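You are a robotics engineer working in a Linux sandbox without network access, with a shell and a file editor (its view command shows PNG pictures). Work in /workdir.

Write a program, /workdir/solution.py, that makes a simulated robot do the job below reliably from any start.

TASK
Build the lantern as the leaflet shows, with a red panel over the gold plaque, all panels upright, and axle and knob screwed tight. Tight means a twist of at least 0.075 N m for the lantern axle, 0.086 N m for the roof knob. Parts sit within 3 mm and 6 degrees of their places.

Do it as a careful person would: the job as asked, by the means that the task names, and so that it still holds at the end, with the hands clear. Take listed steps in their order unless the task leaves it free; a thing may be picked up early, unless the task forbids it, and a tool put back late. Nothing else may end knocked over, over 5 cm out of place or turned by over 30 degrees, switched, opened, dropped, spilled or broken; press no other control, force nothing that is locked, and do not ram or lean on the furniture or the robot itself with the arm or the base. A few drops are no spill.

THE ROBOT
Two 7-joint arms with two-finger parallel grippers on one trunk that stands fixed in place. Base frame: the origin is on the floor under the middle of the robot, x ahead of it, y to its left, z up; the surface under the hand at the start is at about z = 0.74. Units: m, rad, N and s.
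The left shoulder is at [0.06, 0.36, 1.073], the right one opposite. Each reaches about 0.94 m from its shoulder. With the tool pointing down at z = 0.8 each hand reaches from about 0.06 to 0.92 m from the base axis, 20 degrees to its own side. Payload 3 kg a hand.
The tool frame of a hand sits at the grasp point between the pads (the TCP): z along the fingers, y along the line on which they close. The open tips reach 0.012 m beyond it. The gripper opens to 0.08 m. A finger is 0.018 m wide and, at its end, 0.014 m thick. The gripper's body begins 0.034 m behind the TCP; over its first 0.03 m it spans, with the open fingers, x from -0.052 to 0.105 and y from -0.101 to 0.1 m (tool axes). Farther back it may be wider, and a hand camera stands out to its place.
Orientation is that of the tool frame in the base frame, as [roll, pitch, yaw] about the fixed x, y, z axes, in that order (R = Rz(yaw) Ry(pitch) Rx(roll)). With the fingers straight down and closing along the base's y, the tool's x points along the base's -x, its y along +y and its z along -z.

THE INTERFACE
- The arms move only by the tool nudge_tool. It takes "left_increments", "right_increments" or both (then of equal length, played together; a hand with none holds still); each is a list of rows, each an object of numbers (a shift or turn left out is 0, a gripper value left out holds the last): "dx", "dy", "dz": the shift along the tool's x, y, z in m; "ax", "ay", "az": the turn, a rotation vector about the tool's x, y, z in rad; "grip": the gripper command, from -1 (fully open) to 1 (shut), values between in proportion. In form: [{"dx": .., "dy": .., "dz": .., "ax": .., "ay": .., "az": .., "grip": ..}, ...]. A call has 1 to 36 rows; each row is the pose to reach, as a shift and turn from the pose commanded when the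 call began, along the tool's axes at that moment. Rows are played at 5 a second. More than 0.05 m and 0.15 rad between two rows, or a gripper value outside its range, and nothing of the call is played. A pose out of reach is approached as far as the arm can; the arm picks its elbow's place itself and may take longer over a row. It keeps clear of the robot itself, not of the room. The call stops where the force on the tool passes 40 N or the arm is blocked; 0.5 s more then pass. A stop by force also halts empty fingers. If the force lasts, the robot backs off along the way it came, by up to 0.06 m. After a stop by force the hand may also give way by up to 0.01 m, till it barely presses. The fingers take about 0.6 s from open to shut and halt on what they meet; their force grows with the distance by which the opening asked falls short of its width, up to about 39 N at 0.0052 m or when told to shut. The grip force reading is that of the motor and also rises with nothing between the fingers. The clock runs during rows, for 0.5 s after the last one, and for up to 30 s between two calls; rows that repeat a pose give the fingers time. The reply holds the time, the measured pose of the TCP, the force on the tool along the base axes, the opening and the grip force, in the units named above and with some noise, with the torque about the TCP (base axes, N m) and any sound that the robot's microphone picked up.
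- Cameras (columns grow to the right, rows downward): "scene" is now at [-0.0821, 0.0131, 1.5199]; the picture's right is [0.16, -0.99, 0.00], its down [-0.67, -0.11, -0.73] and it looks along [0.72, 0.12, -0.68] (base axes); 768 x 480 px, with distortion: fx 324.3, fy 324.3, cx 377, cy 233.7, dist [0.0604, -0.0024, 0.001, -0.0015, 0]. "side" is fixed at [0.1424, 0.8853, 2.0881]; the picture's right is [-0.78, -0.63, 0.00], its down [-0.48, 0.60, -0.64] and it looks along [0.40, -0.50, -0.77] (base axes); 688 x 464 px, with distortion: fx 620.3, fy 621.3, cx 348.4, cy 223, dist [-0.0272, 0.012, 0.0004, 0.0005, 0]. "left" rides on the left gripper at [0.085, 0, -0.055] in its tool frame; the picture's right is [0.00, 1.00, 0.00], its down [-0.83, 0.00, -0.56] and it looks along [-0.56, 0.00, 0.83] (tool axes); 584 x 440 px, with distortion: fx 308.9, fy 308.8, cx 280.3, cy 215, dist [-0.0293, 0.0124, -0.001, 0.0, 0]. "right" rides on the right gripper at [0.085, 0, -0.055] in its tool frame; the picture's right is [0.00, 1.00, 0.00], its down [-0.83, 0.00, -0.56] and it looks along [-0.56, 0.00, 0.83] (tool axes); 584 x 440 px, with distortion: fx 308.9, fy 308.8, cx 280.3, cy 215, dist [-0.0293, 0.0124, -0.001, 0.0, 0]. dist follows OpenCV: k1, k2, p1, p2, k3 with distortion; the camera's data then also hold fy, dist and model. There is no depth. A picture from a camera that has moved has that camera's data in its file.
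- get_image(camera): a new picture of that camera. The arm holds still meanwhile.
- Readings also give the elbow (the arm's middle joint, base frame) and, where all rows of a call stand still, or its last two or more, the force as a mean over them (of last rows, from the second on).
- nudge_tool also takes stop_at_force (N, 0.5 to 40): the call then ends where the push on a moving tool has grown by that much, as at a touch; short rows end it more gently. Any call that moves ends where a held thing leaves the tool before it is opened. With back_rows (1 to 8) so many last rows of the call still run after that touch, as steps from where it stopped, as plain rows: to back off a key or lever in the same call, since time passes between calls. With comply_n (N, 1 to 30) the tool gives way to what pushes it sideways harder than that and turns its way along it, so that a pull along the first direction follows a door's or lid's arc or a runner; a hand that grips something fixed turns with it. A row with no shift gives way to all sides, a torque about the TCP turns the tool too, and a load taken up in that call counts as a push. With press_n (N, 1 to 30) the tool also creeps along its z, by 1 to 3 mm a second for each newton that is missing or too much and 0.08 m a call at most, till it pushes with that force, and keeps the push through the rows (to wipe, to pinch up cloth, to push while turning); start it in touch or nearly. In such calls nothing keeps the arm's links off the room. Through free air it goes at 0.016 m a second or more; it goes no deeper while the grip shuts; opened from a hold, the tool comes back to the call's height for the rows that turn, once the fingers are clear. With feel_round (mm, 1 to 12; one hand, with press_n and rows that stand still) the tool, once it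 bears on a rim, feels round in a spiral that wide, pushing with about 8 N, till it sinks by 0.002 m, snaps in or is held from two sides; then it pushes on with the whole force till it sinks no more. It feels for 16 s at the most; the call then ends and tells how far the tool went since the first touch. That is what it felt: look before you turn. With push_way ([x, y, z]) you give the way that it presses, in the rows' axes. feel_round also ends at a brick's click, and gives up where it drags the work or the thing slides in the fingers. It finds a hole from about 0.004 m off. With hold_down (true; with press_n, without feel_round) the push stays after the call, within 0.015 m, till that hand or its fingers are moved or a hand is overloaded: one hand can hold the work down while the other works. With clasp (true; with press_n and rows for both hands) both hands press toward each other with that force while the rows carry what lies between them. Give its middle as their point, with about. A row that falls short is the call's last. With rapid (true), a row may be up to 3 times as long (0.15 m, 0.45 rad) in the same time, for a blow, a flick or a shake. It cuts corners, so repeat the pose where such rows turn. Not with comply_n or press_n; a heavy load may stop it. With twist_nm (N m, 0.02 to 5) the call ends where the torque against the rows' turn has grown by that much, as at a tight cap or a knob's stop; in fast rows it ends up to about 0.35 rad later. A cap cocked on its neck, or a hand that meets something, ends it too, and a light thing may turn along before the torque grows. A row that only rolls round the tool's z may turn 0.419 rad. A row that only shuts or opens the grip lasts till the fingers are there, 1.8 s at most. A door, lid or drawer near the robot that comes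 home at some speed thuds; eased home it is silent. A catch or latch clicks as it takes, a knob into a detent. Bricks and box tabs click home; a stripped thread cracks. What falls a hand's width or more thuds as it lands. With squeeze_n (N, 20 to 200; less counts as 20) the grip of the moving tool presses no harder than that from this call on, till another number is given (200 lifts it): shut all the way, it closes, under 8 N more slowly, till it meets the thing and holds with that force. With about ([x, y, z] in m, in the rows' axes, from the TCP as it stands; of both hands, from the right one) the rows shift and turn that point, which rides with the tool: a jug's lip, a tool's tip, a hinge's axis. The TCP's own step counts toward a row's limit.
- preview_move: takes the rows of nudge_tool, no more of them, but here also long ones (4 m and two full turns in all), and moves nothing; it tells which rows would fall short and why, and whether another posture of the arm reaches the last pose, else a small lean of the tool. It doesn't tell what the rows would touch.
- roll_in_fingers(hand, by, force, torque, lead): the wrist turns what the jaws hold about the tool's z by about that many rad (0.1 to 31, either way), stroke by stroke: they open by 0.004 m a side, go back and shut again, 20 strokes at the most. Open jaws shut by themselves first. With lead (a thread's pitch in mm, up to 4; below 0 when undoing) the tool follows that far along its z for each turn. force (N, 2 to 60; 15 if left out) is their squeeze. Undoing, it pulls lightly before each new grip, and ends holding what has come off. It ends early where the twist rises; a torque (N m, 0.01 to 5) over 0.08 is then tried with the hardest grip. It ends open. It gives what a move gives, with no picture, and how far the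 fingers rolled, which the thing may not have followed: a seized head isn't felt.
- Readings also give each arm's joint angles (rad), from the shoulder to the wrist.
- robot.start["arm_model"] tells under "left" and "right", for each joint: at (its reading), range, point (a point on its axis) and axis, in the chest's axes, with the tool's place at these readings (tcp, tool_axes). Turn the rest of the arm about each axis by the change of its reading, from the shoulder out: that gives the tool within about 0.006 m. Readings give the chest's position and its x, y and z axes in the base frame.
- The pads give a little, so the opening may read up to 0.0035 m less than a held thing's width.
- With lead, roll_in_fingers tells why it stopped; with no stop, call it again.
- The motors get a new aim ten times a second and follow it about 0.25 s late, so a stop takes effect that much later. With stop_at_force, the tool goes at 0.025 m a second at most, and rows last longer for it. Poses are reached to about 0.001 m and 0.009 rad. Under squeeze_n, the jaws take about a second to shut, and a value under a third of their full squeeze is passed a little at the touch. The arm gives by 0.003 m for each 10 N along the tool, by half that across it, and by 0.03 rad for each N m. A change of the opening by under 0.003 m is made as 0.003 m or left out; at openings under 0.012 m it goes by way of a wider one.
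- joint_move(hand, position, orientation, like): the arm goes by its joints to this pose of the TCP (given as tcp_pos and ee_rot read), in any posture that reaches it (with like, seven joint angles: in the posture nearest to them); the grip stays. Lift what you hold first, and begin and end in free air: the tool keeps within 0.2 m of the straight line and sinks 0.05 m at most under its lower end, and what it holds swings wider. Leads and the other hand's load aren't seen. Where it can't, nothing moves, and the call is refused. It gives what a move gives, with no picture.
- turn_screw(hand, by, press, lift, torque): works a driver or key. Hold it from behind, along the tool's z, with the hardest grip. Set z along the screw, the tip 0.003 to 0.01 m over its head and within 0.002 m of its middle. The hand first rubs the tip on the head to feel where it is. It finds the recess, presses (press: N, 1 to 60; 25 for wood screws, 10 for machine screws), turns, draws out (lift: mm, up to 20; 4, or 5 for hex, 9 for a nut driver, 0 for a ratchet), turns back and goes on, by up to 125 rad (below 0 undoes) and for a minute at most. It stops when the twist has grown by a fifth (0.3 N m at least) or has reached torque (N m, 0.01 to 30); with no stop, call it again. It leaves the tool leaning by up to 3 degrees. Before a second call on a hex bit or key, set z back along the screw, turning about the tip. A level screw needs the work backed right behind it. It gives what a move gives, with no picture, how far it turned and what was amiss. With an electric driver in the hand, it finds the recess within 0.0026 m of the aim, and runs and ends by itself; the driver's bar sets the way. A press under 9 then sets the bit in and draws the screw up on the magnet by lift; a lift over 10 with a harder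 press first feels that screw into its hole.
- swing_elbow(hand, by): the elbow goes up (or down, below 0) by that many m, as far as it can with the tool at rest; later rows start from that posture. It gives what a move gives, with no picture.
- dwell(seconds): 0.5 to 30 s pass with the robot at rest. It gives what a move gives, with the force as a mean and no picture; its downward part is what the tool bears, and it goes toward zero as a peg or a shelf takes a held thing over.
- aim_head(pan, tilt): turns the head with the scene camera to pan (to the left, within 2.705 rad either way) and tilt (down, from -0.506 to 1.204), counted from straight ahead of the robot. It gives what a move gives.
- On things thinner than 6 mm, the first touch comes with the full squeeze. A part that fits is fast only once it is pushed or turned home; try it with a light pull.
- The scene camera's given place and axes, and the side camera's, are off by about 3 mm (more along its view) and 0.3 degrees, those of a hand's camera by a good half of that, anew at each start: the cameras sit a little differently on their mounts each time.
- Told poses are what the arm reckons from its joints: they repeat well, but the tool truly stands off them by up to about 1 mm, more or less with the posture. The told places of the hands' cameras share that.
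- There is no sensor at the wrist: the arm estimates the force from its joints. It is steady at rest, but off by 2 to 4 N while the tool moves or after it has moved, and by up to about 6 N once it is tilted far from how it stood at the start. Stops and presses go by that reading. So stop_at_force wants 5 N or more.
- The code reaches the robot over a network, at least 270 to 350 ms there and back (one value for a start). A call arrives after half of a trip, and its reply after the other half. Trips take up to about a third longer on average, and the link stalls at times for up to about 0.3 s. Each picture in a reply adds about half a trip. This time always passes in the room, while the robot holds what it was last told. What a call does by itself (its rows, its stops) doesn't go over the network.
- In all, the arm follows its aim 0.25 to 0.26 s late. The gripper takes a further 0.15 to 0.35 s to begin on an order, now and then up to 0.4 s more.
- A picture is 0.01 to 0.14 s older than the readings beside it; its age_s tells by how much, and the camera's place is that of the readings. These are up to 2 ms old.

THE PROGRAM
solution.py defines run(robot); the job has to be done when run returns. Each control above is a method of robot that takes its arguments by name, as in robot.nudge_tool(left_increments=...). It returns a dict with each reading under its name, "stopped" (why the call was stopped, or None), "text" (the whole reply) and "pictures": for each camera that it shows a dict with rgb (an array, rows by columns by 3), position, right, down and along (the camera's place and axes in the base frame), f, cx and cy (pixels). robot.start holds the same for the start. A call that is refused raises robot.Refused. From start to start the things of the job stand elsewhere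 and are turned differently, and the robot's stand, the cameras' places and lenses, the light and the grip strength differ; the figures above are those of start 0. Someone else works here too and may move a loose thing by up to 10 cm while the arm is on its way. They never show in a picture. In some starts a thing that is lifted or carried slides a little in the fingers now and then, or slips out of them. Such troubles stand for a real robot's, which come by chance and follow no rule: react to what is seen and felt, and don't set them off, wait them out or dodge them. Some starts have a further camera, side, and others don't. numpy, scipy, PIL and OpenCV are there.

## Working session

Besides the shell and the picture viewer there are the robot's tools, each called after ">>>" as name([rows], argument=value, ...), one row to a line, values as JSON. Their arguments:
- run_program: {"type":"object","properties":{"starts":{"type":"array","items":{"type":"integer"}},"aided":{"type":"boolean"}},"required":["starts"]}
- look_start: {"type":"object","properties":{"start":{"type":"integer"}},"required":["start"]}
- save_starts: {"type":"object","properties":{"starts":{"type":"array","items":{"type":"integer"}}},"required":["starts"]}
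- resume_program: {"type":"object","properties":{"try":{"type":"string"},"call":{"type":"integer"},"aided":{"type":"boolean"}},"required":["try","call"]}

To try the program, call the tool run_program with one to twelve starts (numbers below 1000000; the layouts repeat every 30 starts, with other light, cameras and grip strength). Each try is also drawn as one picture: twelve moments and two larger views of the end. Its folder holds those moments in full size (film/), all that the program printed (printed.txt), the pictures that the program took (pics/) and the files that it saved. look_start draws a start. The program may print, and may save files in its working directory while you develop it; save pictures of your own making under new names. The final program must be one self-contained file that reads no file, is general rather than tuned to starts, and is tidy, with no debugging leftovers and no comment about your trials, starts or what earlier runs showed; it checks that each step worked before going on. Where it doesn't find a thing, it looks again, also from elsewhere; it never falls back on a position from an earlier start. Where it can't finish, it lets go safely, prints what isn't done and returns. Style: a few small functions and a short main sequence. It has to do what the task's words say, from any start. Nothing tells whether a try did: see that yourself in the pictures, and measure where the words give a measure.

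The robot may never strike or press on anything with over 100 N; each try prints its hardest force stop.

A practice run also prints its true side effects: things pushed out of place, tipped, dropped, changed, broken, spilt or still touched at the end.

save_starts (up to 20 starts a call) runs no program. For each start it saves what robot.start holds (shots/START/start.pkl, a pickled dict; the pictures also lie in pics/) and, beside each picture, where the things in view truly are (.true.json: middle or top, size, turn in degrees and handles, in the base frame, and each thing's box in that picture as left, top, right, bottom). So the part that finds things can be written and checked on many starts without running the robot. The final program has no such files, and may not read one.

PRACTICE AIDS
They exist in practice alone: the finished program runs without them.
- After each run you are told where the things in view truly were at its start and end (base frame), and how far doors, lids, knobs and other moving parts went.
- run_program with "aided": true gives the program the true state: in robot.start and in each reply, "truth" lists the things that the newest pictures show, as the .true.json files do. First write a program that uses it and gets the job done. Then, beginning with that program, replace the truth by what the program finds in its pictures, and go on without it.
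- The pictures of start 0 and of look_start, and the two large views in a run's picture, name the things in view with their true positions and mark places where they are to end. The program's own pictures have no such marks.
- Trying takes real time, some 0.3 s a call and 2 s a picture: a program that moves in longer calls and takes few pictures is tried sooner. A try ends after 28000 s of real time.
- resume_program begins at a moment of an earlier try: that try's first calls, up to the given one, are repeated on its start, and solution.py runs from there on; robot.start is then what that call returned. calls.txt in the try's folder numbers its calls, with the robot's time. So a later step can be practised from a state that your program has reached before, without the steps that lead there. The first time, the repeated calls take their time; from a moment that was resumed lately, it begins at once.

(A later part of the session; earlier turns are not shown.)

```bash
cd /workdir && wc -l src/*.py && cat src/a_head.py src/c_view.py src/d_models.py
```

```text
  111 src/a_head.py
   96 src/c_view.py
  151 src/d_models.py
  144 src/e_search.py
  182 src/f_hand.py
  188 src/g_scene.py
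  242 src/h_look.py
  274 src/i_handle.py
  139 src/j_steps.py
   84 src/k_main.py
  100 src/z_dev.py
 1711 total
"""Builds the stall lantern: axle, lamp, drum, posts, red and yellow panels, roof, knob."""
import copy
from contextlib import suppress
from functools import partial

import cv2
import numpy as np
from scipy.spatial.transform import Rotation

X, Y, Z = np.eye(3)
PI = np.pi


class Trouble(Exception):
    """A step can't be finished."""


class OutOfReach(Trouble):
    """No hand gets at a thing."""


def turn(vector):
    return Rotation.from_rotvec(vector).as_matrix()


def rotvec(matrix):
    return Rotation.from_matrix(matrix).as_rotvec()


def heading(angle):
    angle = np.asarray(angle, float)
    return np.stack([np.cos(angle), np.sin(angle), 0 * angle], -1)


def bearing(vector):
    return np.arctan2(vector[1], vector[0])


def wrap(angle, period=2 * PI):
    return (angle + period / 2) % period - period / 2


def norm(vector):
    return np.linalg.norm(vector, axis=-1)


def unit(vector):
    return vector / np.maximum(norm(vector), 1e-9)[..., None]


def at(point, z):
    return np.array([point[0], point[1], z])


class Pose:
    """A place p and axes R."""

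    def __init__(self, p, R=np.eye(3)):
        self.p, self.R = np.array(p, float), R

    def __matmul__(self, other):
        if isinstance(other, Pose):
            return Pose(self @ other.p, self.R @ other.R)
        return np.asarray(other) @ self.R.T + self.p

    def inverse(self):
        return Pose(-self.p @ self.R, self.R.T)

    def shifted(self, vector):
        return Pose(self.p + vector, self.R)

    @property
    def yaw(self):
        return bearing(self.R[:, 0])


class Grip(Pose):
    """The tool's pose in a part's frame, the width that the fingers meet there, and the grip's drawback."""

    def __init__(self, p, R, width, cost=0):
        super().__init__(p, R)
        self.width, self.cost, self.opening = width, cost, min(width + 0.018, 0.08)


def standing(point, yaw=0.0):
    return Pose(point, turn(yaw * Z))


def down(yaw, lean=0.0):
    """Axes of a tool that points down; at yaw 0 its camera is on the robot's side, and lean raises the camera."""
    return turn(yaw * Z) @ turn((PI + lean) * Y)


def tilt(axes):
    """The shortest turn that takes a tool from pointing down to these axes' z."""
    return unit(np.cross(axes[:, 2], Z)) * np.arccos(np.clip(-axes[2, 2], -1, 1))


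def between(first, last, part):
    return Pose(first.p + part * (last.p - first.p), first.R @ turn(part * rotvec(first.R.T @ last.R)))


TABLE = 0.74
SIXTHS = np.arange(6) * PI / 3
ROUND = np.arange(24) * PI / 12
SOCKET = 0.0853  # from the middle of the base
LEAD = 0.0015  # of both threads
FREE_AIR = 1.2
AXLE_TOP = 0.2095  # over the table, as are all heights on the lantern


# ---------------------------------------------------------------- pictures

class View:
    """A picture with its camera; colours are logarithms, so shade is an offset."""

    def __init__(self, picture, shift=(0, 0, 0)):
        self.camera = Pose(picture["position"], np.array([picture[k] for k in ("right", "down", "along")]).T)
        self.camera = self.camera @ Pose(shift)
        self.focal = np.array([picture["f"], picture.get("fy", picture["f"])])
        self.centre = np.array([picture["cx"], picture["cy"]])
        self.dist = picture.get("dist", np.zeros(5))
        self.colour = np.log(cv2.GaussianBlur(picture["rgb"].astype(np.float32), (0, 0), 0.7) + 12)
        self.free = np.ones(self.colour.shape[:2], np.float32)

    def project(self, points):
        local = self.camera.inverse() @ points
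        xy = np.clip(local[..., :2] / np.maximum(local[..., 2:], 1e-3), -1.6, 1.6)
        x, y, r2 = xy[..., 0], xy[..., 1], (xy ** 2).sum(-1)
        k1, k2, p1, p2, k3 = self.dist
        xy = xy * (1 + r2 * (k1 + r2 * (k2 + r2 * k3)))[..., None]
        xy += np.stack([2 * p1 * x * y + p2 * (r2 + 2 * x * x), p1 * (r2 + 2 * y * y) + 2 * p2 * x * y], -1)
        return xy * self.focal + self.centre

    def without(self, *bodies):
        """The same view, less what these convex bodies cover."""
        other = copy.copy(self)
        other.free = self.free.copy()
        for points in bodies:
            cv2.fillConvexPoly(other.free, cv2.convexHull(self.project(points).round().astype(np.int32)), 0)
        return other


def sample(image, pixels):
    pixels = pixels.astype(np.float32)
    return cv2.remap(image, pixels[..., 0], pixels[..., 1], cv2.INTER_LINEAR)


def find_edges(view, points, tangents, contrast, reach):
    """For points on a model's edges: the normal in the picture, the edge's offset along it, its strength.

    contrast weighs the three colours so that they rise toward the right of the tangent; zeros take any edge.
    """
    pixels = view.project(points)
    along = unit(view.project(points + 1e-4 * tangents) - pixels)
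    normal = along[:, ::-1] * [-1, 1]
    steps = np.arange(-reach - 1.5, reach + 1.6, 0.5)
    line = pixels[:, None] + steps[:, None] * normal[:, None]
    profile = sum(sample(view.colour, line + side * along[:, None]) for side in (-1, 0, 1)) / 3
    rise = (profile[:, 4:] - profile[:, :-4]) / 2
    rise = np.where(contrast.any(1)[:, None], np.einsum("nsc,nc->ns", rise, contrast), norm(rise) / 1.7)
    peak = (rise[:, 1:-1] >= rise[:, :-2]) & (rise[:, 1:-1] >= rise[:, 2:])
    merit = peak * np.sqrt(rise[:, 1:-1].clip(0)) * np.exp(-0.5 * (steps[3:-3] / reach) ** 2)
    best, rows = merit.argmax(1) + 1, np.arange(len(points))
    before, top, after = (rise[rows, best + k] for k in (-1, 0, 1))
    between = np.clip(0.25 * (before - after) / np.minimum(before - 2 * top + after, -1e-6), -0.5, 0.5)
    seen = sample(view.free, line[:, [0, len(steps) // 2, -1]]).min(1) > 0.99
    return normal, steps[2:-2][best] + between, np.clip(top / 0.06 - 0.3, 0, 1) * (merit.max(1) > 0) * seen, seen


def fit(views, shape, pose, spread, frame=None, start=0, reaches=(12, 8, 5, 3, 2, 2)):
    """Moves a thing till its shape's edges lie on the pictures' edges; gives its pose and the share that do.

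    spread is how far it may shift along and turn about the axes of frame.
    """
    frame, spread, value = frame or Pose(pose.p), np.array(spread, float), np.zeros(6) + start
    inner = frame.inverse() @ pose

    def moved(x):
        return frame @ Pose(x[:3] * spread[:3], turn(x[3:] * spread[3:])) @ inner

    for reach in reaches:
        now, near = moved(value), [moved(value + step) for step in np.eye(6) / 100]
        rows, hits, count = [], 0, 0
        for view in views:
            points, tangents, contrast = map(np.concatenate, zip(*shape(now.inverse() @ view.camera.p)))
            normal, gap, weight, seen = find_edges(view, now @ points, tangents @ now.R.T, contrast, reach)
            slopes = (view.project(np.array([other @ points for other in near])) - view.project(now @ points)) * 100
            rows.append(np.c_[(slopes * normal).sum(2).T, gap, weight])
            hits, count = hits + weight[abs(gap) < 1.2].sum(), count + seen.sum()
        rows = np.vstack(rows)
        slopes, gap, weight, step = rows[:, :6], rows[:, 6], rows[:, 7], np.zeros(6)
        for scale in (0.6, 0.4, 0.25, 0.2):
            trust = weight / (1 + ((gap - slopes @ step) / (scale * reach)) ** 2) ** 2 / 2
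            step = np.linalg.solve((slopes.T * trust) @ slopes + np.eye(6), (slopes.T * trust) @ gap - value)
        value = value + step
    return moved(value), hits / max(count, 0.4 * len(rows))


def best_fit(views, shape, pose, spread, frame=None):
    """The best of fits begun all over the spread."""
    starts = [np.zeros(6)] + [s * step for step, size in zip(np.eye(6), spread) for s in (1, -1) if size]
    tries = [fit(views, shape, pose, spread, frame, start) for start in starts]
    found, _ = max(tries, key=lambda result: result[1])
    return max(tries[0], fit(views, shape, found, spread, frame, reaches=(3, 2, 2)), key=lambda result: result[1])


# ---------------------------------------------------------------- shapes: the edges that a camera at eye sees

LIGHTER, BLUER, REDDER, ANY = np.ones(3) / 3, np.array([-0.6, 0, 0.6]), np.array([0.6, -0.6, 0]), np.zeros(3)
GOLDEN = np.array([0, 0.6, -0.6])


def edge(first, last, count, contrast=ANY):
    """Samples of a straight edge: points, tangents and contrast."""
    first, last = np.array(first, float), np.array(last, float)
    points = first + ((np.arange(count) + 1) / (count + 1))[:, None] * (last - first)
    return points, np.tile(unit(last - first), (count, 1)), np.tile(contrast, (count, 1))


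def arc(radius, z, count, contrast=ANY, first=0.0, last=2 * PI):
    """Samples of a level circle; seen from above, contrast rises outward."""
    angle = first + (np.arange(count) + 0.5) / count * (last - first)
    return radius * heading(angle) + z * Z, heading(angle + PI / 2), np.tile(contrast, (count, 1))


def ring(radius, z, sides=16, first=0.0):
    return radius * heading(first + np.arange(sides) * 2 * PI / sides) + z * Z


def outline(corners, count, contrast=ANY):
    return [edge(a, b, count, contrast) for a, b in zip(corners, np.roll(corners, -1, 0))]


def half_seen(eye, radius):
    return np.arccos(min(radius / norm(eye[:2]), 1))


def flanks(eye, radius, low, high, count, contrast=ANY):
    """The two outlines of an upright cylinder."""
    left, right = (radius * heading(bearing(eye) + s * half_seen(eye, radius)) for s in (-1, 1))
    return [edge(left + high * Z, left + low * Z, count, contrast), edge(right + low * Z, right + high * Z, count, contrast)]


def near_rim(eye, radius, z, count, contrast=ANY):
    return arc(radius, z, count, contrast, bearing(eye) - half_seen(eye, radius), bearing(eye) + half_seen(eye, radius))


def far_rim(eye, radius, z, count, contrast=ANY):
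    return arc(radius, z, count, contrast, bearing(eye) + half_seen(eye, radius), bearing(eye) - half_seen(eye, radius) + 2 * PI)


def silhouette(eye, points, spacing, contrast):
    """The outline of the convex body that these points span."""
    ahead = unit(points.mean(0) - eye)
    right = unit(np.cross(ahead, (0.3, 0.5, 0.8)))
    rays = points - eye
    flat = np.c_[rays @ right, rays @ np.cross(ahead, right)] / (rays @ ahead)[:, None]
    corners = points[cv2.convexHull(flat.astype(np.float32), clockwise=True, returnPoints=False)[:, 0]]
    return [edge(a, b, 1 + int(norm(b - a) / spacing), contrast) for a, b in zip(corners, np.roll(corners, -1, 0))]


def box(x, y, low, high):
    return np.array([(a * x, b * y, z) for z in (low, high) for a, b in ((1, 1), (-1, 1), (-1, -1), (1, -1))])


def base_shape(eye):
    sockets = [outline(ring(0.0102, 0.022, 3, a) + SOCKET * heading(a), 3, LIGHTER) for a in SIXTHS]
    sides = outline(ring(0.1097, 0.022, 6), 12, BLUER)
    sides[0] = [samples[[0, 1, 10, 11]] for samples in sides[0]]  # beside the plaque
    return sum(sockets, sides)


def axle_shape(eye):
    shoulder = [arc(0.0068, 0.041, 4, ANY, bearing(eye) + first, bearing(eye) + first + 0.75) for first in (1.6, -2.35)]
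    return shoulder + flanks(eye, 0.0068, 0.012, 0.04, 4) + tip_shape(eye, 0.045)


def lamp_shape(eye):
    return flanks(eye, 0.027, 0, 0.02, 5) + [near_rim(eye, 0.027, 0, 16), far_rim(eye, 0.027, 0.0203, 20),
                                             near_rim(eye, 0.027, 0.0203, 10), arc(0.0075, 0.0203, 12, LIGHTER)]


def drum_shape(eye):
    bands = [near_rim(eye, 0.0287, z, 14, s * GOLDEN) for z, s in ((0, -1), (0.005, 1), (0.0644, -1), (0.07, 1))]
    return bands + flanks(eye, 0.0287, 0.005, 0.064, 10) + [far_rim(eye, 0.0287, 0.07, 14)]


def post_shape(eye):
    parts = flanks(eye, 0.0116, 0.014, 0.13, 24, LIGHTER) + [near_rim(eye, 0.0116, 0.012, 8, LIGHTER)]
    from_above = eye[2] > 0.139 + 0.2 * norm(eye[:2])
    for groove in SIXTHS[::2]:
        ends, inner = (groove + 0.45, groove + 1.644), 0.0054 * heading(groove + PI / 3) + 0.139 * Z
        if from_above:
            parts += [arc(0.0108, 0.139, 5, ANY, *ends)] + [edge(inner, at(0.0108 * heading(a), 0.139), 3) for a in ends]
        for s in (1, -1):
            lip = 0.0116 * heading(groove + s * 0.244)
            if unit(eye[:2]) @ unit(lip[:2]) > 0.4:
                parts.append(edge(lip + 0.014 * Z, lip + 0.127 * Z, 12, s * LIGHTER))
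    if not from_above:
        tenon = np.vstack([ring(0.0066, 0, 3), ring(0.0098, 0.002, 3), ring(0.0098, 0.012, 3)])
        parts += silhouette(eye, tenon, 0.0015, ANY) + flanks(eye, 0.0116, 0.128, 0.138, 8, LIGHTER)
    return parts


def panel_shape(eye, contrast):
    corners = box(0.0375, 0.0025, 0, 0.123)
    ends = [edge(corners[4], corners[7], 4), edge(corners[5], corners[6], 4)]
    return silhouette(eye, corners, 0.004, contrast) + [ends[int(eye[0] < 0)]]


def panel_top_shape(eye):
    return [edge((-0.03, y, 0.123), (0.03, y, 0.123), 20) for y in (-0.0025, 0.0025)]


def roof_shape(eye):
    ribs = [edge(at(0.025 * heading(a), 0.033) + side, at(0.1 * heading(a), 0.0163) + side, 8, -s * REDDER)
            for a in SIXTHS for s in (1, -1) for side in [s * 0.0019 * heading(a + PI / 2)]]
    return ribs + outline(ring(0.1117, 0.0127, 6), 12, -REDDER) + [arc(0.0042, 0.055, 10, LIGHTER), arc(0.015, 0.055, 20)]


KNOB_BODY = np.vstack([ring(r, z, 24) for r, z in ((0.0122, 0), (0.0122, 0.0206), (0.0085, 0.0278), (0.0024, 0.033))])


def knob_shape(eye):
    return silhouette(eye, KNOB_BODY, 0.004, -GOLDEN)


def block_shape(eye):
    return outline(box(0.056, 0.1335, 0.02, 0.02)[:4], 20, BLUER)


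def comb_shape(eye):
    return silhouette(eye, box(0.1, 0.069, 0, 0.008), 0.008, BLUER)


def tip_shape(eye, low):
    """The axle from this height up."""
    return flanks(eye, 0.00375, low, 0.185, 16) + [arc(0.0031, 0.1873, 12)] + [near_rim(eye, 0.00375, 0.17, 14, -LIGHTER)] * (low < 0.17)


def group(*members):
    """One shape made of several, each given with its pose."""
    return lambda eye: [(pose @ points, tangents @ pose.R.T, contrast) for shape, pose in members
                        for points, tangents, contrast in shape(pose.inverse() @ eye)]


def pads_shape(eye):
    """The dark pads of the open fingers, in the tool frame."""
    parts = []
    for s in (1, -1):
        parts += [edge((0.0085, s * 0.0495, 0.0096), (0.0085, s * 0.0495, -0.0058), 16, -s * LIGHTER),
                  edge((0.0085, s * 0.0481, -0.0058), (-0.0081, s * 0.0481, -0.0058), 14, -s * LIGHTER),
                  edge((0.0085, s * 0.042, 0.0096), (0.0085, s * 0.0495, 0.0096), 8, -s * LIGHTER),
                  edge((-0.0081, s * 0.0481, -0.0058), (-0.0081, s * 0.042, -0.0058), 8, -s * LIGHTER)]
    return parts
```

```bash
cd /workdir && cat src/e_search.py src/f_hand.py
```

```text
# ---------------------------------------------------------------- finding things by their colours

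# red less green, blue less green and green, all counted from the table's colour, and how much each varies
COLOURS = dict(table=((0, 0, -0.15), (0.055, 0.055, 0.22)), white=((0.16, -0.13, 0.25), (0.06, 0.06, 0.25)),
               wood=((0.55, -0.21, -1.35), (0.19, 0.11, 0.55)), red=((1.15, -0.2, -1.1), (0.27, 0.12, 0.6)),
               tan=((0.36, -0.47, -0.45), (0.09, 0.09, 0.45)), gold=((0.36, -0.92, -0.4), (0.14, 0.22, 0.55)),
               teal=((-0.4, -0.2, -0.6), (0.16, 0.12, 0.5)))
CELL = 0.004
GRID = np.stack(np.meshgrid(np.arange(0.3, 1.25, CELL), np.arange(-0.85, 0.85, CELL), [0], indexing="ij"), -1)[:, :, 0]


def classify(view):
    """For each of the colours, the pixels that have it."""
    pixels = view.project(GRID[50:175:2, 30:-30:2] + TABLE * Z)
    seen = sample(view.colour, pixels)[sample(view.free, pixels) > 0.99]
    blue = seen @ BLUER
    red, green, blue = cv2.split(view.colour - np.median(seen[blue > np.percentile(blue, 90) - 0.12], 0).astype(np.float32))
    tone = np.dstack([red - green, blue - green, green])
    gaps = np.array([norm((tone - middle) / spread) for middle, spread in COLOURS.values()])
    return {name: ((gap <= gaps.min(0)) & (gap < 3.5)) * view.free for name, gap in zip(COLOURS, gaps)}


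class Map:
    """What colours several views give to the points over the table."""

    def __init__(self, views):
        self.views, self.classes, self.layers = views, [classify(view) for view in views], {}

    def hide(self, bodies):
        self.views, self.layers = [view.without(*bodies) for view in self.views], {}

    def look_up(self, colour, points):
        """For each view, whether the points show the colour, and its say in that."""
        pixels = [view.project(points) for view in self.views]
        say = [sample(view.free, p) / (0.05 + norm(points - view.camera.p) ** 2) for view, p in zip(self.views, pixels)]
        return np.array([sample(classes[colour], p) for classes, p in zip(self.classes, pixels)]), np.array(say)

    def share(self, colour, points):
        shows, say = self.look_up(colour, points)
        return (shows * say).sum(0) / (say.sum(0) + 0.05)

    def layer(self, colour, z):
        if (colour, z) not in self.layers:
            self.layers[colour, z] = np.pad(self.share(colour, GRID + z * Z), 80).astype(np.float32)
        return self.layers[colour, z]

    def search(self, probes, yaws, allowed=1):
        """The pose on the table at which the probes (colour, points, weight) agree best, and how well."""
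        best, (rows, columns) = (-1, None), GRID.shape[:2]
        for yaw in yaws:
            score = np.zeros((rows, columns), np.float32)
            for colour, points, weight in probes:
                cells = ((standing((0, 0, 0), yaw) @ points)[:, :2] / CELL).round().astype(int) + 80
                for (i, j), z in zip(cells, points[:, 2]):
                    score += self.layer(colour, TABLE + z)[i:i + rows, j:j + columns] * np.float32(weight / len(points))
            score = cv2.GaussianBlur(score, (0, 0), 0.8) * allowed
            if score.max() > best[0]:
                best = score.max(), standing(GRID.reshape(-1, 3)[score.argmax()] + TABLE * Z, yaw)
        return best[1], best[0]


def lattice(xs, ys, zs):
    return np.array([(x, y, z) for x in xs for y in ys for z in zs], float)


def rim(x, y, z):
    return np.array([(a * x, b * y, z) for a in np.linspace(-1, 1, 5) for b in np.linspace(-1, 1, 5) if max(abs(a), abs(b)) == 1])


def hexagon(radius, z):
    return np.vstack([ring(radius, z, 6), ring(radius * 0.866, z, 6, PI / 6)])


POST_SLOTS = lattice((-0.033, 0.033), (-0.0425, 0.0325, 0.1075), [0.008])
AXLE_SLOT = np.array([-0.0225, -0.1075, 0.02])
RED_SLOTS, YELLOW_SLOTS = (lattice([x], (-0.052, 0, 0.052), [0.008]) for x in (-0.055, 0.055))
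CIRCLE, SIXTH = np.arange(72) * PI / 36, np.arange(12) * PI / 36
LOOKS = dict(  # probes, the yaws to try, the least agreement
    base=([("wood", np.vstack([hexagon(0.1, 0.02), hexagon(0.06, 0.02)]), 0.6), ("table", hexagon(0.13, 0.02), 0.4)], SIXTH, 0.7),
    roof=([("red", np.vstack([ring(0.088, 0.02, 6, PI / 6), ring(0.098, 0.02, 6, 0.12), ring(0.05, 0.02, 6, PI / 6)]), 0.6),
           ("table", hexagon(0.128, 0.02), 0.4)], SIXTH, 0.6),
    block=([("tan", rim(0.048, 0.125, 0.02), 0.57), ("table", rim(0.068, 0.146, 0.02), 0.43)], CIRCLE, 0.65),
    comb=([("tan", rim(0.094, 0.062, 0.02), 0.4), ("table", rim(0.115, 0.085, 0.02), 0.6)], CIRCLE, 0.5),
    leaflet=([("white", np.vstack([lattice([z / 2], np.linspace(-0.2, 0.2, 9), [z]) for z in (0.02, 0.125)]), 0.4),
              ("table", lattice([-0.02], np.linspace(-0.2, 0.2, 9), [0]), 0.3),
              ("table", lattice((0.02, 0.05), (-0.25, 0.25), [0]), 0.3)], np.arange(-2, 3) * PI / 36, 0.5),
    drum=([("teal", ring(0.022, 0.035, 8), 0.4), ("gold", ring(0.017, 0.07, 12), 0.3), ("teal", ring(0.02, 0.07, 12), 0.3)], [0], 0.35),
    lamp=([("white", ring(0.019, 0.02, 12), 0.6), ("table", ring(0.042, 0.02, 12), 0.4)], [0], 0.68),
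    knob=([("gold", ring(0.005, 0.02, 6), 0.6), ("table", ring(0.028, 0.02, 12), 0.4)], [0], 0.6))


def plain_mark(colour, chart, pose):
    """A panel is plain at its top and has a wavy band at its foot."""
    return chart.share(colour, (pose @ lattice(np.linspace(-0.024, 0.024, 9), [0], [0.111]))[None]).mean()


def vanes_mark(chart, pose):
    """The drum has vanes at its top and is plain at its foot."""
    shows, say = chart.look_up("teal", (pose @ ring(0.017, 0.07))[None])
    facing = [(pose.inverse() @ view.camera.p)[2] > 0.09 for view in chart.views]
    return 2 * ((0.55 - shows) * say)[facing].sum() / (say.sum() + 0.05)


def blotches(view, colour):
    """The pixels of a colour with the print that it encloses; steel, which mirrors the table, shows as thin lines."""
    if colour == "steel":
        grey = (45 * view.colour.mean(2)).astype(np.uint8)
        return (cv2.absdiff(grey, cv2.medianBlur(grey, 2 * int(4 / (view.camera.p[2] - TABLE)) + 1)) > 3) * view.free
    shows = classify(view)[colour].astype(np.uint8)
    return cv2.drawContours(shows, cv2.findContours(shows, cv2.RETR_EXTERNAL, cv2.CHAIN_APPROX_SIMPLE)[0], -1, 1, -1)


def covered(clues, pixels):
    """The sum of the clues within the outline of these pixels."""
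    corners = cv2.convexHull(pixels.round().astype(np.int32))
    low, high = corners.min((0, 1)).clip(0), corners.max((0, 1)).clip(0) + 1
    patch = clues[low[1]:high[1], low[0]:high[0]]
    return patch[cv2.fillConvexPoly(np.zeros(patch.shape, np.uint8), corners - low, 1) > 0].sum() if patch.size else 0


def hunt(views, clues, part, places):
    """The pose near one of these places at which a part's outline covers the most clues, by random trial."""
    dice, points = np.random.default_rng(0), np.vstack(part.bodies) - part.middle

    def score(p, turns):
        bodies = p[:, None] + points @ turns.transpose(0, 2, 1)
        shows = [[covered(clue, pixels) for pixels in view.project(bodies)] for view, clue in zip(views, clues)]
        float_height = bodies[..., 2].min(1) - TABLE
        return [view.camera.p[2] - TABLE for view in views] @ np.array(shows) - 1e3 * np.maximum(float_height, -100 * float_height)
    turns = turn(dice.uniform(0, 2 * PI, (2000, 1)) * Z) @ turn(PI / 2 * np.array([X, Y, X, 0 * Z] * 500))
    p = places[dice.integers(len(places), size=2000)] + dice.normal(0, 0.015, (2000, 3))
    p[:, 2] = TABLE - (points @ turns.transpose(0, 2, 1))[..., 2].min(1) + dice.exponential(0.01, 2000)
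    scores = score(p, turns)
    for size, count in zip(np.geomspace(1, 0.05, 30), np.geomspace(60, 4, 30).astype(int)):
        parents = np.argsort(-scores)[:count].repeat(400 // count)
        jumps = dice.normal(0, size, (len(parents), 6)) * dice.uniform(0.1, 1, (len(parents), 1))
        jumps[::400 // count] = 0
        p, turns = p[parents] + 0.012 * jumps[:, :3], turn(0.3 * jumps[:, 3:]) @ turns[parents]
        scores = score(p, turns)
        best = scores.reshape(count, -1).argmax(1) + 400 // count * np.arange(count)
        p, turns, scores = p[best], turns[best], scores[best]
    return Pose(p[scores.argmax()], turns[scores.argmax()]) @ Pose(-part.middle)


# ---------------------------------------------------------------- a hand

def finger(opening, side):
    corners = ((0.009, 0, 0.012), (0.009, 0.014, 0.012), (0.011, 0, -0.036), (0.011, 0.028, -0.036))
    return np.array([(s * x, side * (opening / 2 + y), z) for s in (1, -1) for x, y, z in corners])


BALL = np.vstack([ring(np.sin(a), -np.cos(a), 1 + int(20 * np.sin(a))) for a in np.linspace(0, 1.8, 7)])
GRIPPER = np.vstack([lattice(np.linspace(-0.02, 0.02, 4), np.linspace(-0.1, 0.1, 16), [-0.036]),
                     lattice((-0.03, 0.03), np.linspace(-0.1, 0.1, 14), (-0.055, -0.08, -0.11)),
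                     lattice((-0.052, -0.04), (-0.016, 0, 0.016), (-0.046, -0.066, -0.086)),
                     [(x, y, z) for y in (-0.0125, 0, 0.0125) for x, z in
                      ((0.09, -0.052), (0.107, -0.072), (0.073, -0.063), (0.058, -0.075), (0.043, -0.085))]])


class Hand:
    def __init__(self, robot, name):
        self.robot, self.name, self.side = robot, name, 1 if name == "left" else -1
        self.shoulder = np.array([0.06, 0.36 * self.side, 1.073])
        self.aside = Pose((0.42, 0.5 * self.side, 1.12), down(0))
        self.held = self.hold = self.grip = None  # the part in the fingers, its pose in the tool frame, the grip on it
        self.read(robot.start)
        self.aim, self.failed_aims = self.pose, []
        view = View(robot.start["pictures"][name])
        self.mount = self.pose.inverse() @ view.camera
        pads, _ = best_fit([view], pads_shape, self.pose, [0.003] * 3 + [0] * 3, self.pose)
        self.camera_error = (self.pose.p - pads.p) @ view.camera.R

    def read(self, reply):
        self.pose = Pose(reply[self.name + "_tcp_pos"], Rotation.from_euler("xyz", reply[self.name + "_ee_rot"]).as_matrix())
        self.opening = reply[self.name + "_opening"]
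        self.angles = list(reply[self.name + "_joint angles"])
        return reply

    def look(self):
        picture = self.robot.get_image(camera=self.name)["pictures"][self.name]
        self.pose = View(picture).camera @ self.mount.inverse()
        return View(picture, self.camera_error)

    @property
    def bodies(self):
        """The fingers, the gripper's body and the camera, in the tool frame."""
        return [finger(self.opening, 1), finger(self.opening, -1),
                box(0.025, 0.1, -0.036, -0.15), box(0.052, 0.04, -0.046, -0.2), box(0.054, 0.014, -0.05, -0.09) + 0.054 * X]

    def hiding(self):
        """The bodies that ride in front of the hand's camera."""
        return [self.pose @ body for body in self.bodies[:2] + ([self.hold @ b for b in self.held.bodies] if self.held else [])]

    def twist(self, tool, near=None):
        """How far the wrist is turned at this pose of the tool."""
        near = -self.side * PI / 4 if near is None else near
        return near + wrap(bearing(tool.R[:, 1]) - PI / 2 - bearing(tool.p - self.shoulder) - near)

    def joints(self, tool):
        """The places of the last two joints."""
        last = tool @ (0, 0, -0.207)
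        outward = np.cross(np.cross(tool.R[:, 2], last - self.shoulder), tool.R[:, 2])
        return last, last - 0.088 * unit(outward)

    def stretch(self, tool):
        return norm(self.joints(tool)[1] - self.shoulder)

    def bend(self, tool):
        """The sine of the wrist's bend toward the robot; it bends only a little the other way."""
        line = self.joints(tool)[1] - self.shoulder
        upper, fore, length = 0.3266, 0.3928, norm(line)
        pitch = np.arccos(line[2] / length) + np.arccos(min((length ** 2 + fore ** 2 - upper ** 2) / (2 * length * fore), 1)) + 0.212
        return tool.R[:, 2] @ (np.cos(pitch) * heading(bearing(line)) - np.sin(pitch) * Z)

    def wrist(self, tool):
        """Points on the underside of the wrist."""
        last, before = self.joints(tool)
        forearm = before + 0.09 * unit(self.shoulder + 0.3 * Z - before)
        balls = (tool @ (0, 0, -0.14), 0.05), (last, 0.062), (before, 0.068), (forearm, 0.068)
        return np.vstack([middle + radius * BALL for middle, radius in balls])

    def body(self, tool, opening):
        """Points on the underside of the gripper and the wrist."""
        fingers = np.vstack([finger(opening, side) for side in (1, -1)])
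        fingers = np.vstack([fingers, (fingers + np.roll(fingers, 2, 0))[2::4] / 2, (fingers[1::4] + fingers[3::4]) / 2])
        return np.vstack([tool @ fingers, tool @ GRIPPER, self.wrist(tool)])

    def failure(self, what):
        """Notes that the last aim was a bad one."""
        self.failed_aims.append(self.aim)
        return Trouble(f"the {self.name} hand {what}")

    def nudge(self, rows, **options):
        reply = self.read(self.robot.nudge_tool(**{self.name + "_increments": rows}, **options))
        stopped = reply["stopped"] or ""
        if self.held and (self.opening < self.grip.width / 2 or "left the tool" in stopped):
            raise Trouble(f"the {self.held.name} has slipped out of the fingers")
        if stopped and not ("press_n" in options or "stop_at_force" in options and "changed by" in stopped):
            raise self.failure(stopped)
        return stopped

    def move(self, *poses, opening=None, pace=0.045, **options):
        """Goes through these poses of the tool; tells why it stopped short, if it did."""
        poses, grip = list(poses), {} if opening is None else {"grip": float(1 - min(opening, 0.08) / 0.04)}
        self.aim = poses[-1]
        for _ in range(6):
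            rows, last = [], self.pose
            while poses and len(rows) < 35:
                count = int(max(norm(poses[0].p - last.p) / pace, norm(rotvec(last.R.T @ poses[0].R)) / 0.135)) + 1
                last = between(last, poses[0], 1 / count)
                step = self.pose.inverse() @ last
                rows.append(dict(zip(("dx", "dy", "dz", "ax", "ay", "az"), np.r_[step.p, rotvec(step.R)].tolist()), **grip))
                if count == 1:
                    poses.pop(0)
                if norm(rotvec(step.R)) > 2.9:
                    break
            stopped = self.nudge(rows, **options)
            if stopped or not poses:
                return stopped
        raise self.failure("doesn't get on")

    def touch(self, goal, force=6):
        """Creeps toward goal; tells if it met something."""
        return self.move(goal, pace=0.0025, stop_at_force=force)

    def way_to(self, goal, count, detour=0.0):
        """Poses from here to goal, with the wrist turning within its range; detour bends the way to one side."""
        swing = (self.twist(goal) + bearing(goal.p - self.shoulder)
                 - self.twist(self.pose, self.side * self.angles[6]) - bearing(self.pose.p - self.shoulder))
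        way, first, last = goal.p - self.pose.p, tilt(self.pose.R), tilt(goal.R)
        return [Pose(self.pose.p + part * way + np.sin(PI * part) * detour * np.cross(Z, way),
                     turn(first + part * (last - first)) @ turn(part * swing * Z) @ turn(-first) @ self.pose.R)
                for part in np.linspace(0, 1, count)]

    def is_at(self, goal):
        return norm(self.pose.p - goal.p) < 0.015 and norm(rotvec(self.pose.R.T @ goal.R)) < 0.1

    def swing_over(self, goal):
        """Rises to free air and goes by the joints to an easy posture over goal."""
        start, end = (self.within_reach(Pose(at(pose.p, max(pose.p[2], FREE_AIR)), pose.R)) for pose in (self.pose, goal))
        self.move(start)
        easy = [-self.side * bearing(goal.p - self.shoulder), 0, 0, 1.8, 0, 1.1, self.side * self.twist(goal)]
        with suppress(self.robot.Refused):
            self.read(self.robot.joint_move(hand=self.name, position=end.p.tolist(), like=[float(angle) for angle in easy],
                                            orientation=Rotation.from_matrix(end.R).as_euler("xyz").tolist()))

    def follow(self, way, goal, cramp=2.2, **options):
        """Rises to the way, follows it and goes down to goal; an arm that sticks or winds up beyond cramp is unwound."""
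        way = [self.within_reach(pose) for pose in way]
        clear = [self.pose.shifted(0.025 * Z)] if way[0].p[2] > self.pose.p[2] + 0.03 else []
        self.move(*clear, *way, goal, **options)
        if not self.is_at(goal) or max(map(abs, self.angles[0:5:2])) > cramp:
            self.swing_over(goal)
            self.move(way[-1], way[-1], goal, **options)
        if not self.is_at(goal):
            raise self.failure(f"doesn't reach {goal.p.round(2)}")

    def travel(self, goal, height, **options):
        self.follow([Pose(at(pose.p, max(height, pose.p[2])), pose.R) for pose in self.way_to(goal, 4)], goal, **options)

    def go_aside(self):
        self.travel(self.aside, self.aside.p[2], cramp=1)

    def within_reach(self, tool):
        while self.stretch(tool) > 0.714:
            tool = tool.shifted(0.002 * unit(at(self.shoulder - tool.p, 0)))
        return tool

    def settle(self, tool, slack, point=(0, 0, 0)):
        """Brings a point of the tool frame to just where this pose puts it."""
        for part in (1, 0.7, 0.7):
            if norm((self.pose @ point - tool @ point) * (1, 1, 0.3)) > slack or norm(rotvec(self.pose.R.T @ tool.R)) > 0.015:
                self.move(between(self.pose, tool, part))

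    def open(self, opening):
        self.held = None
        self.nudge([{"grip": float(1 - min(opening, 0.08) / 0.04)}])

    def shut(self, force=200):
        self.nudge([{"grip": 1.0}], squeeze_n=force)

    def carrying(self, pose):
        """The pose of the tool that has the held part at this pose."""
        return pose @ self.hold.inverse()
```

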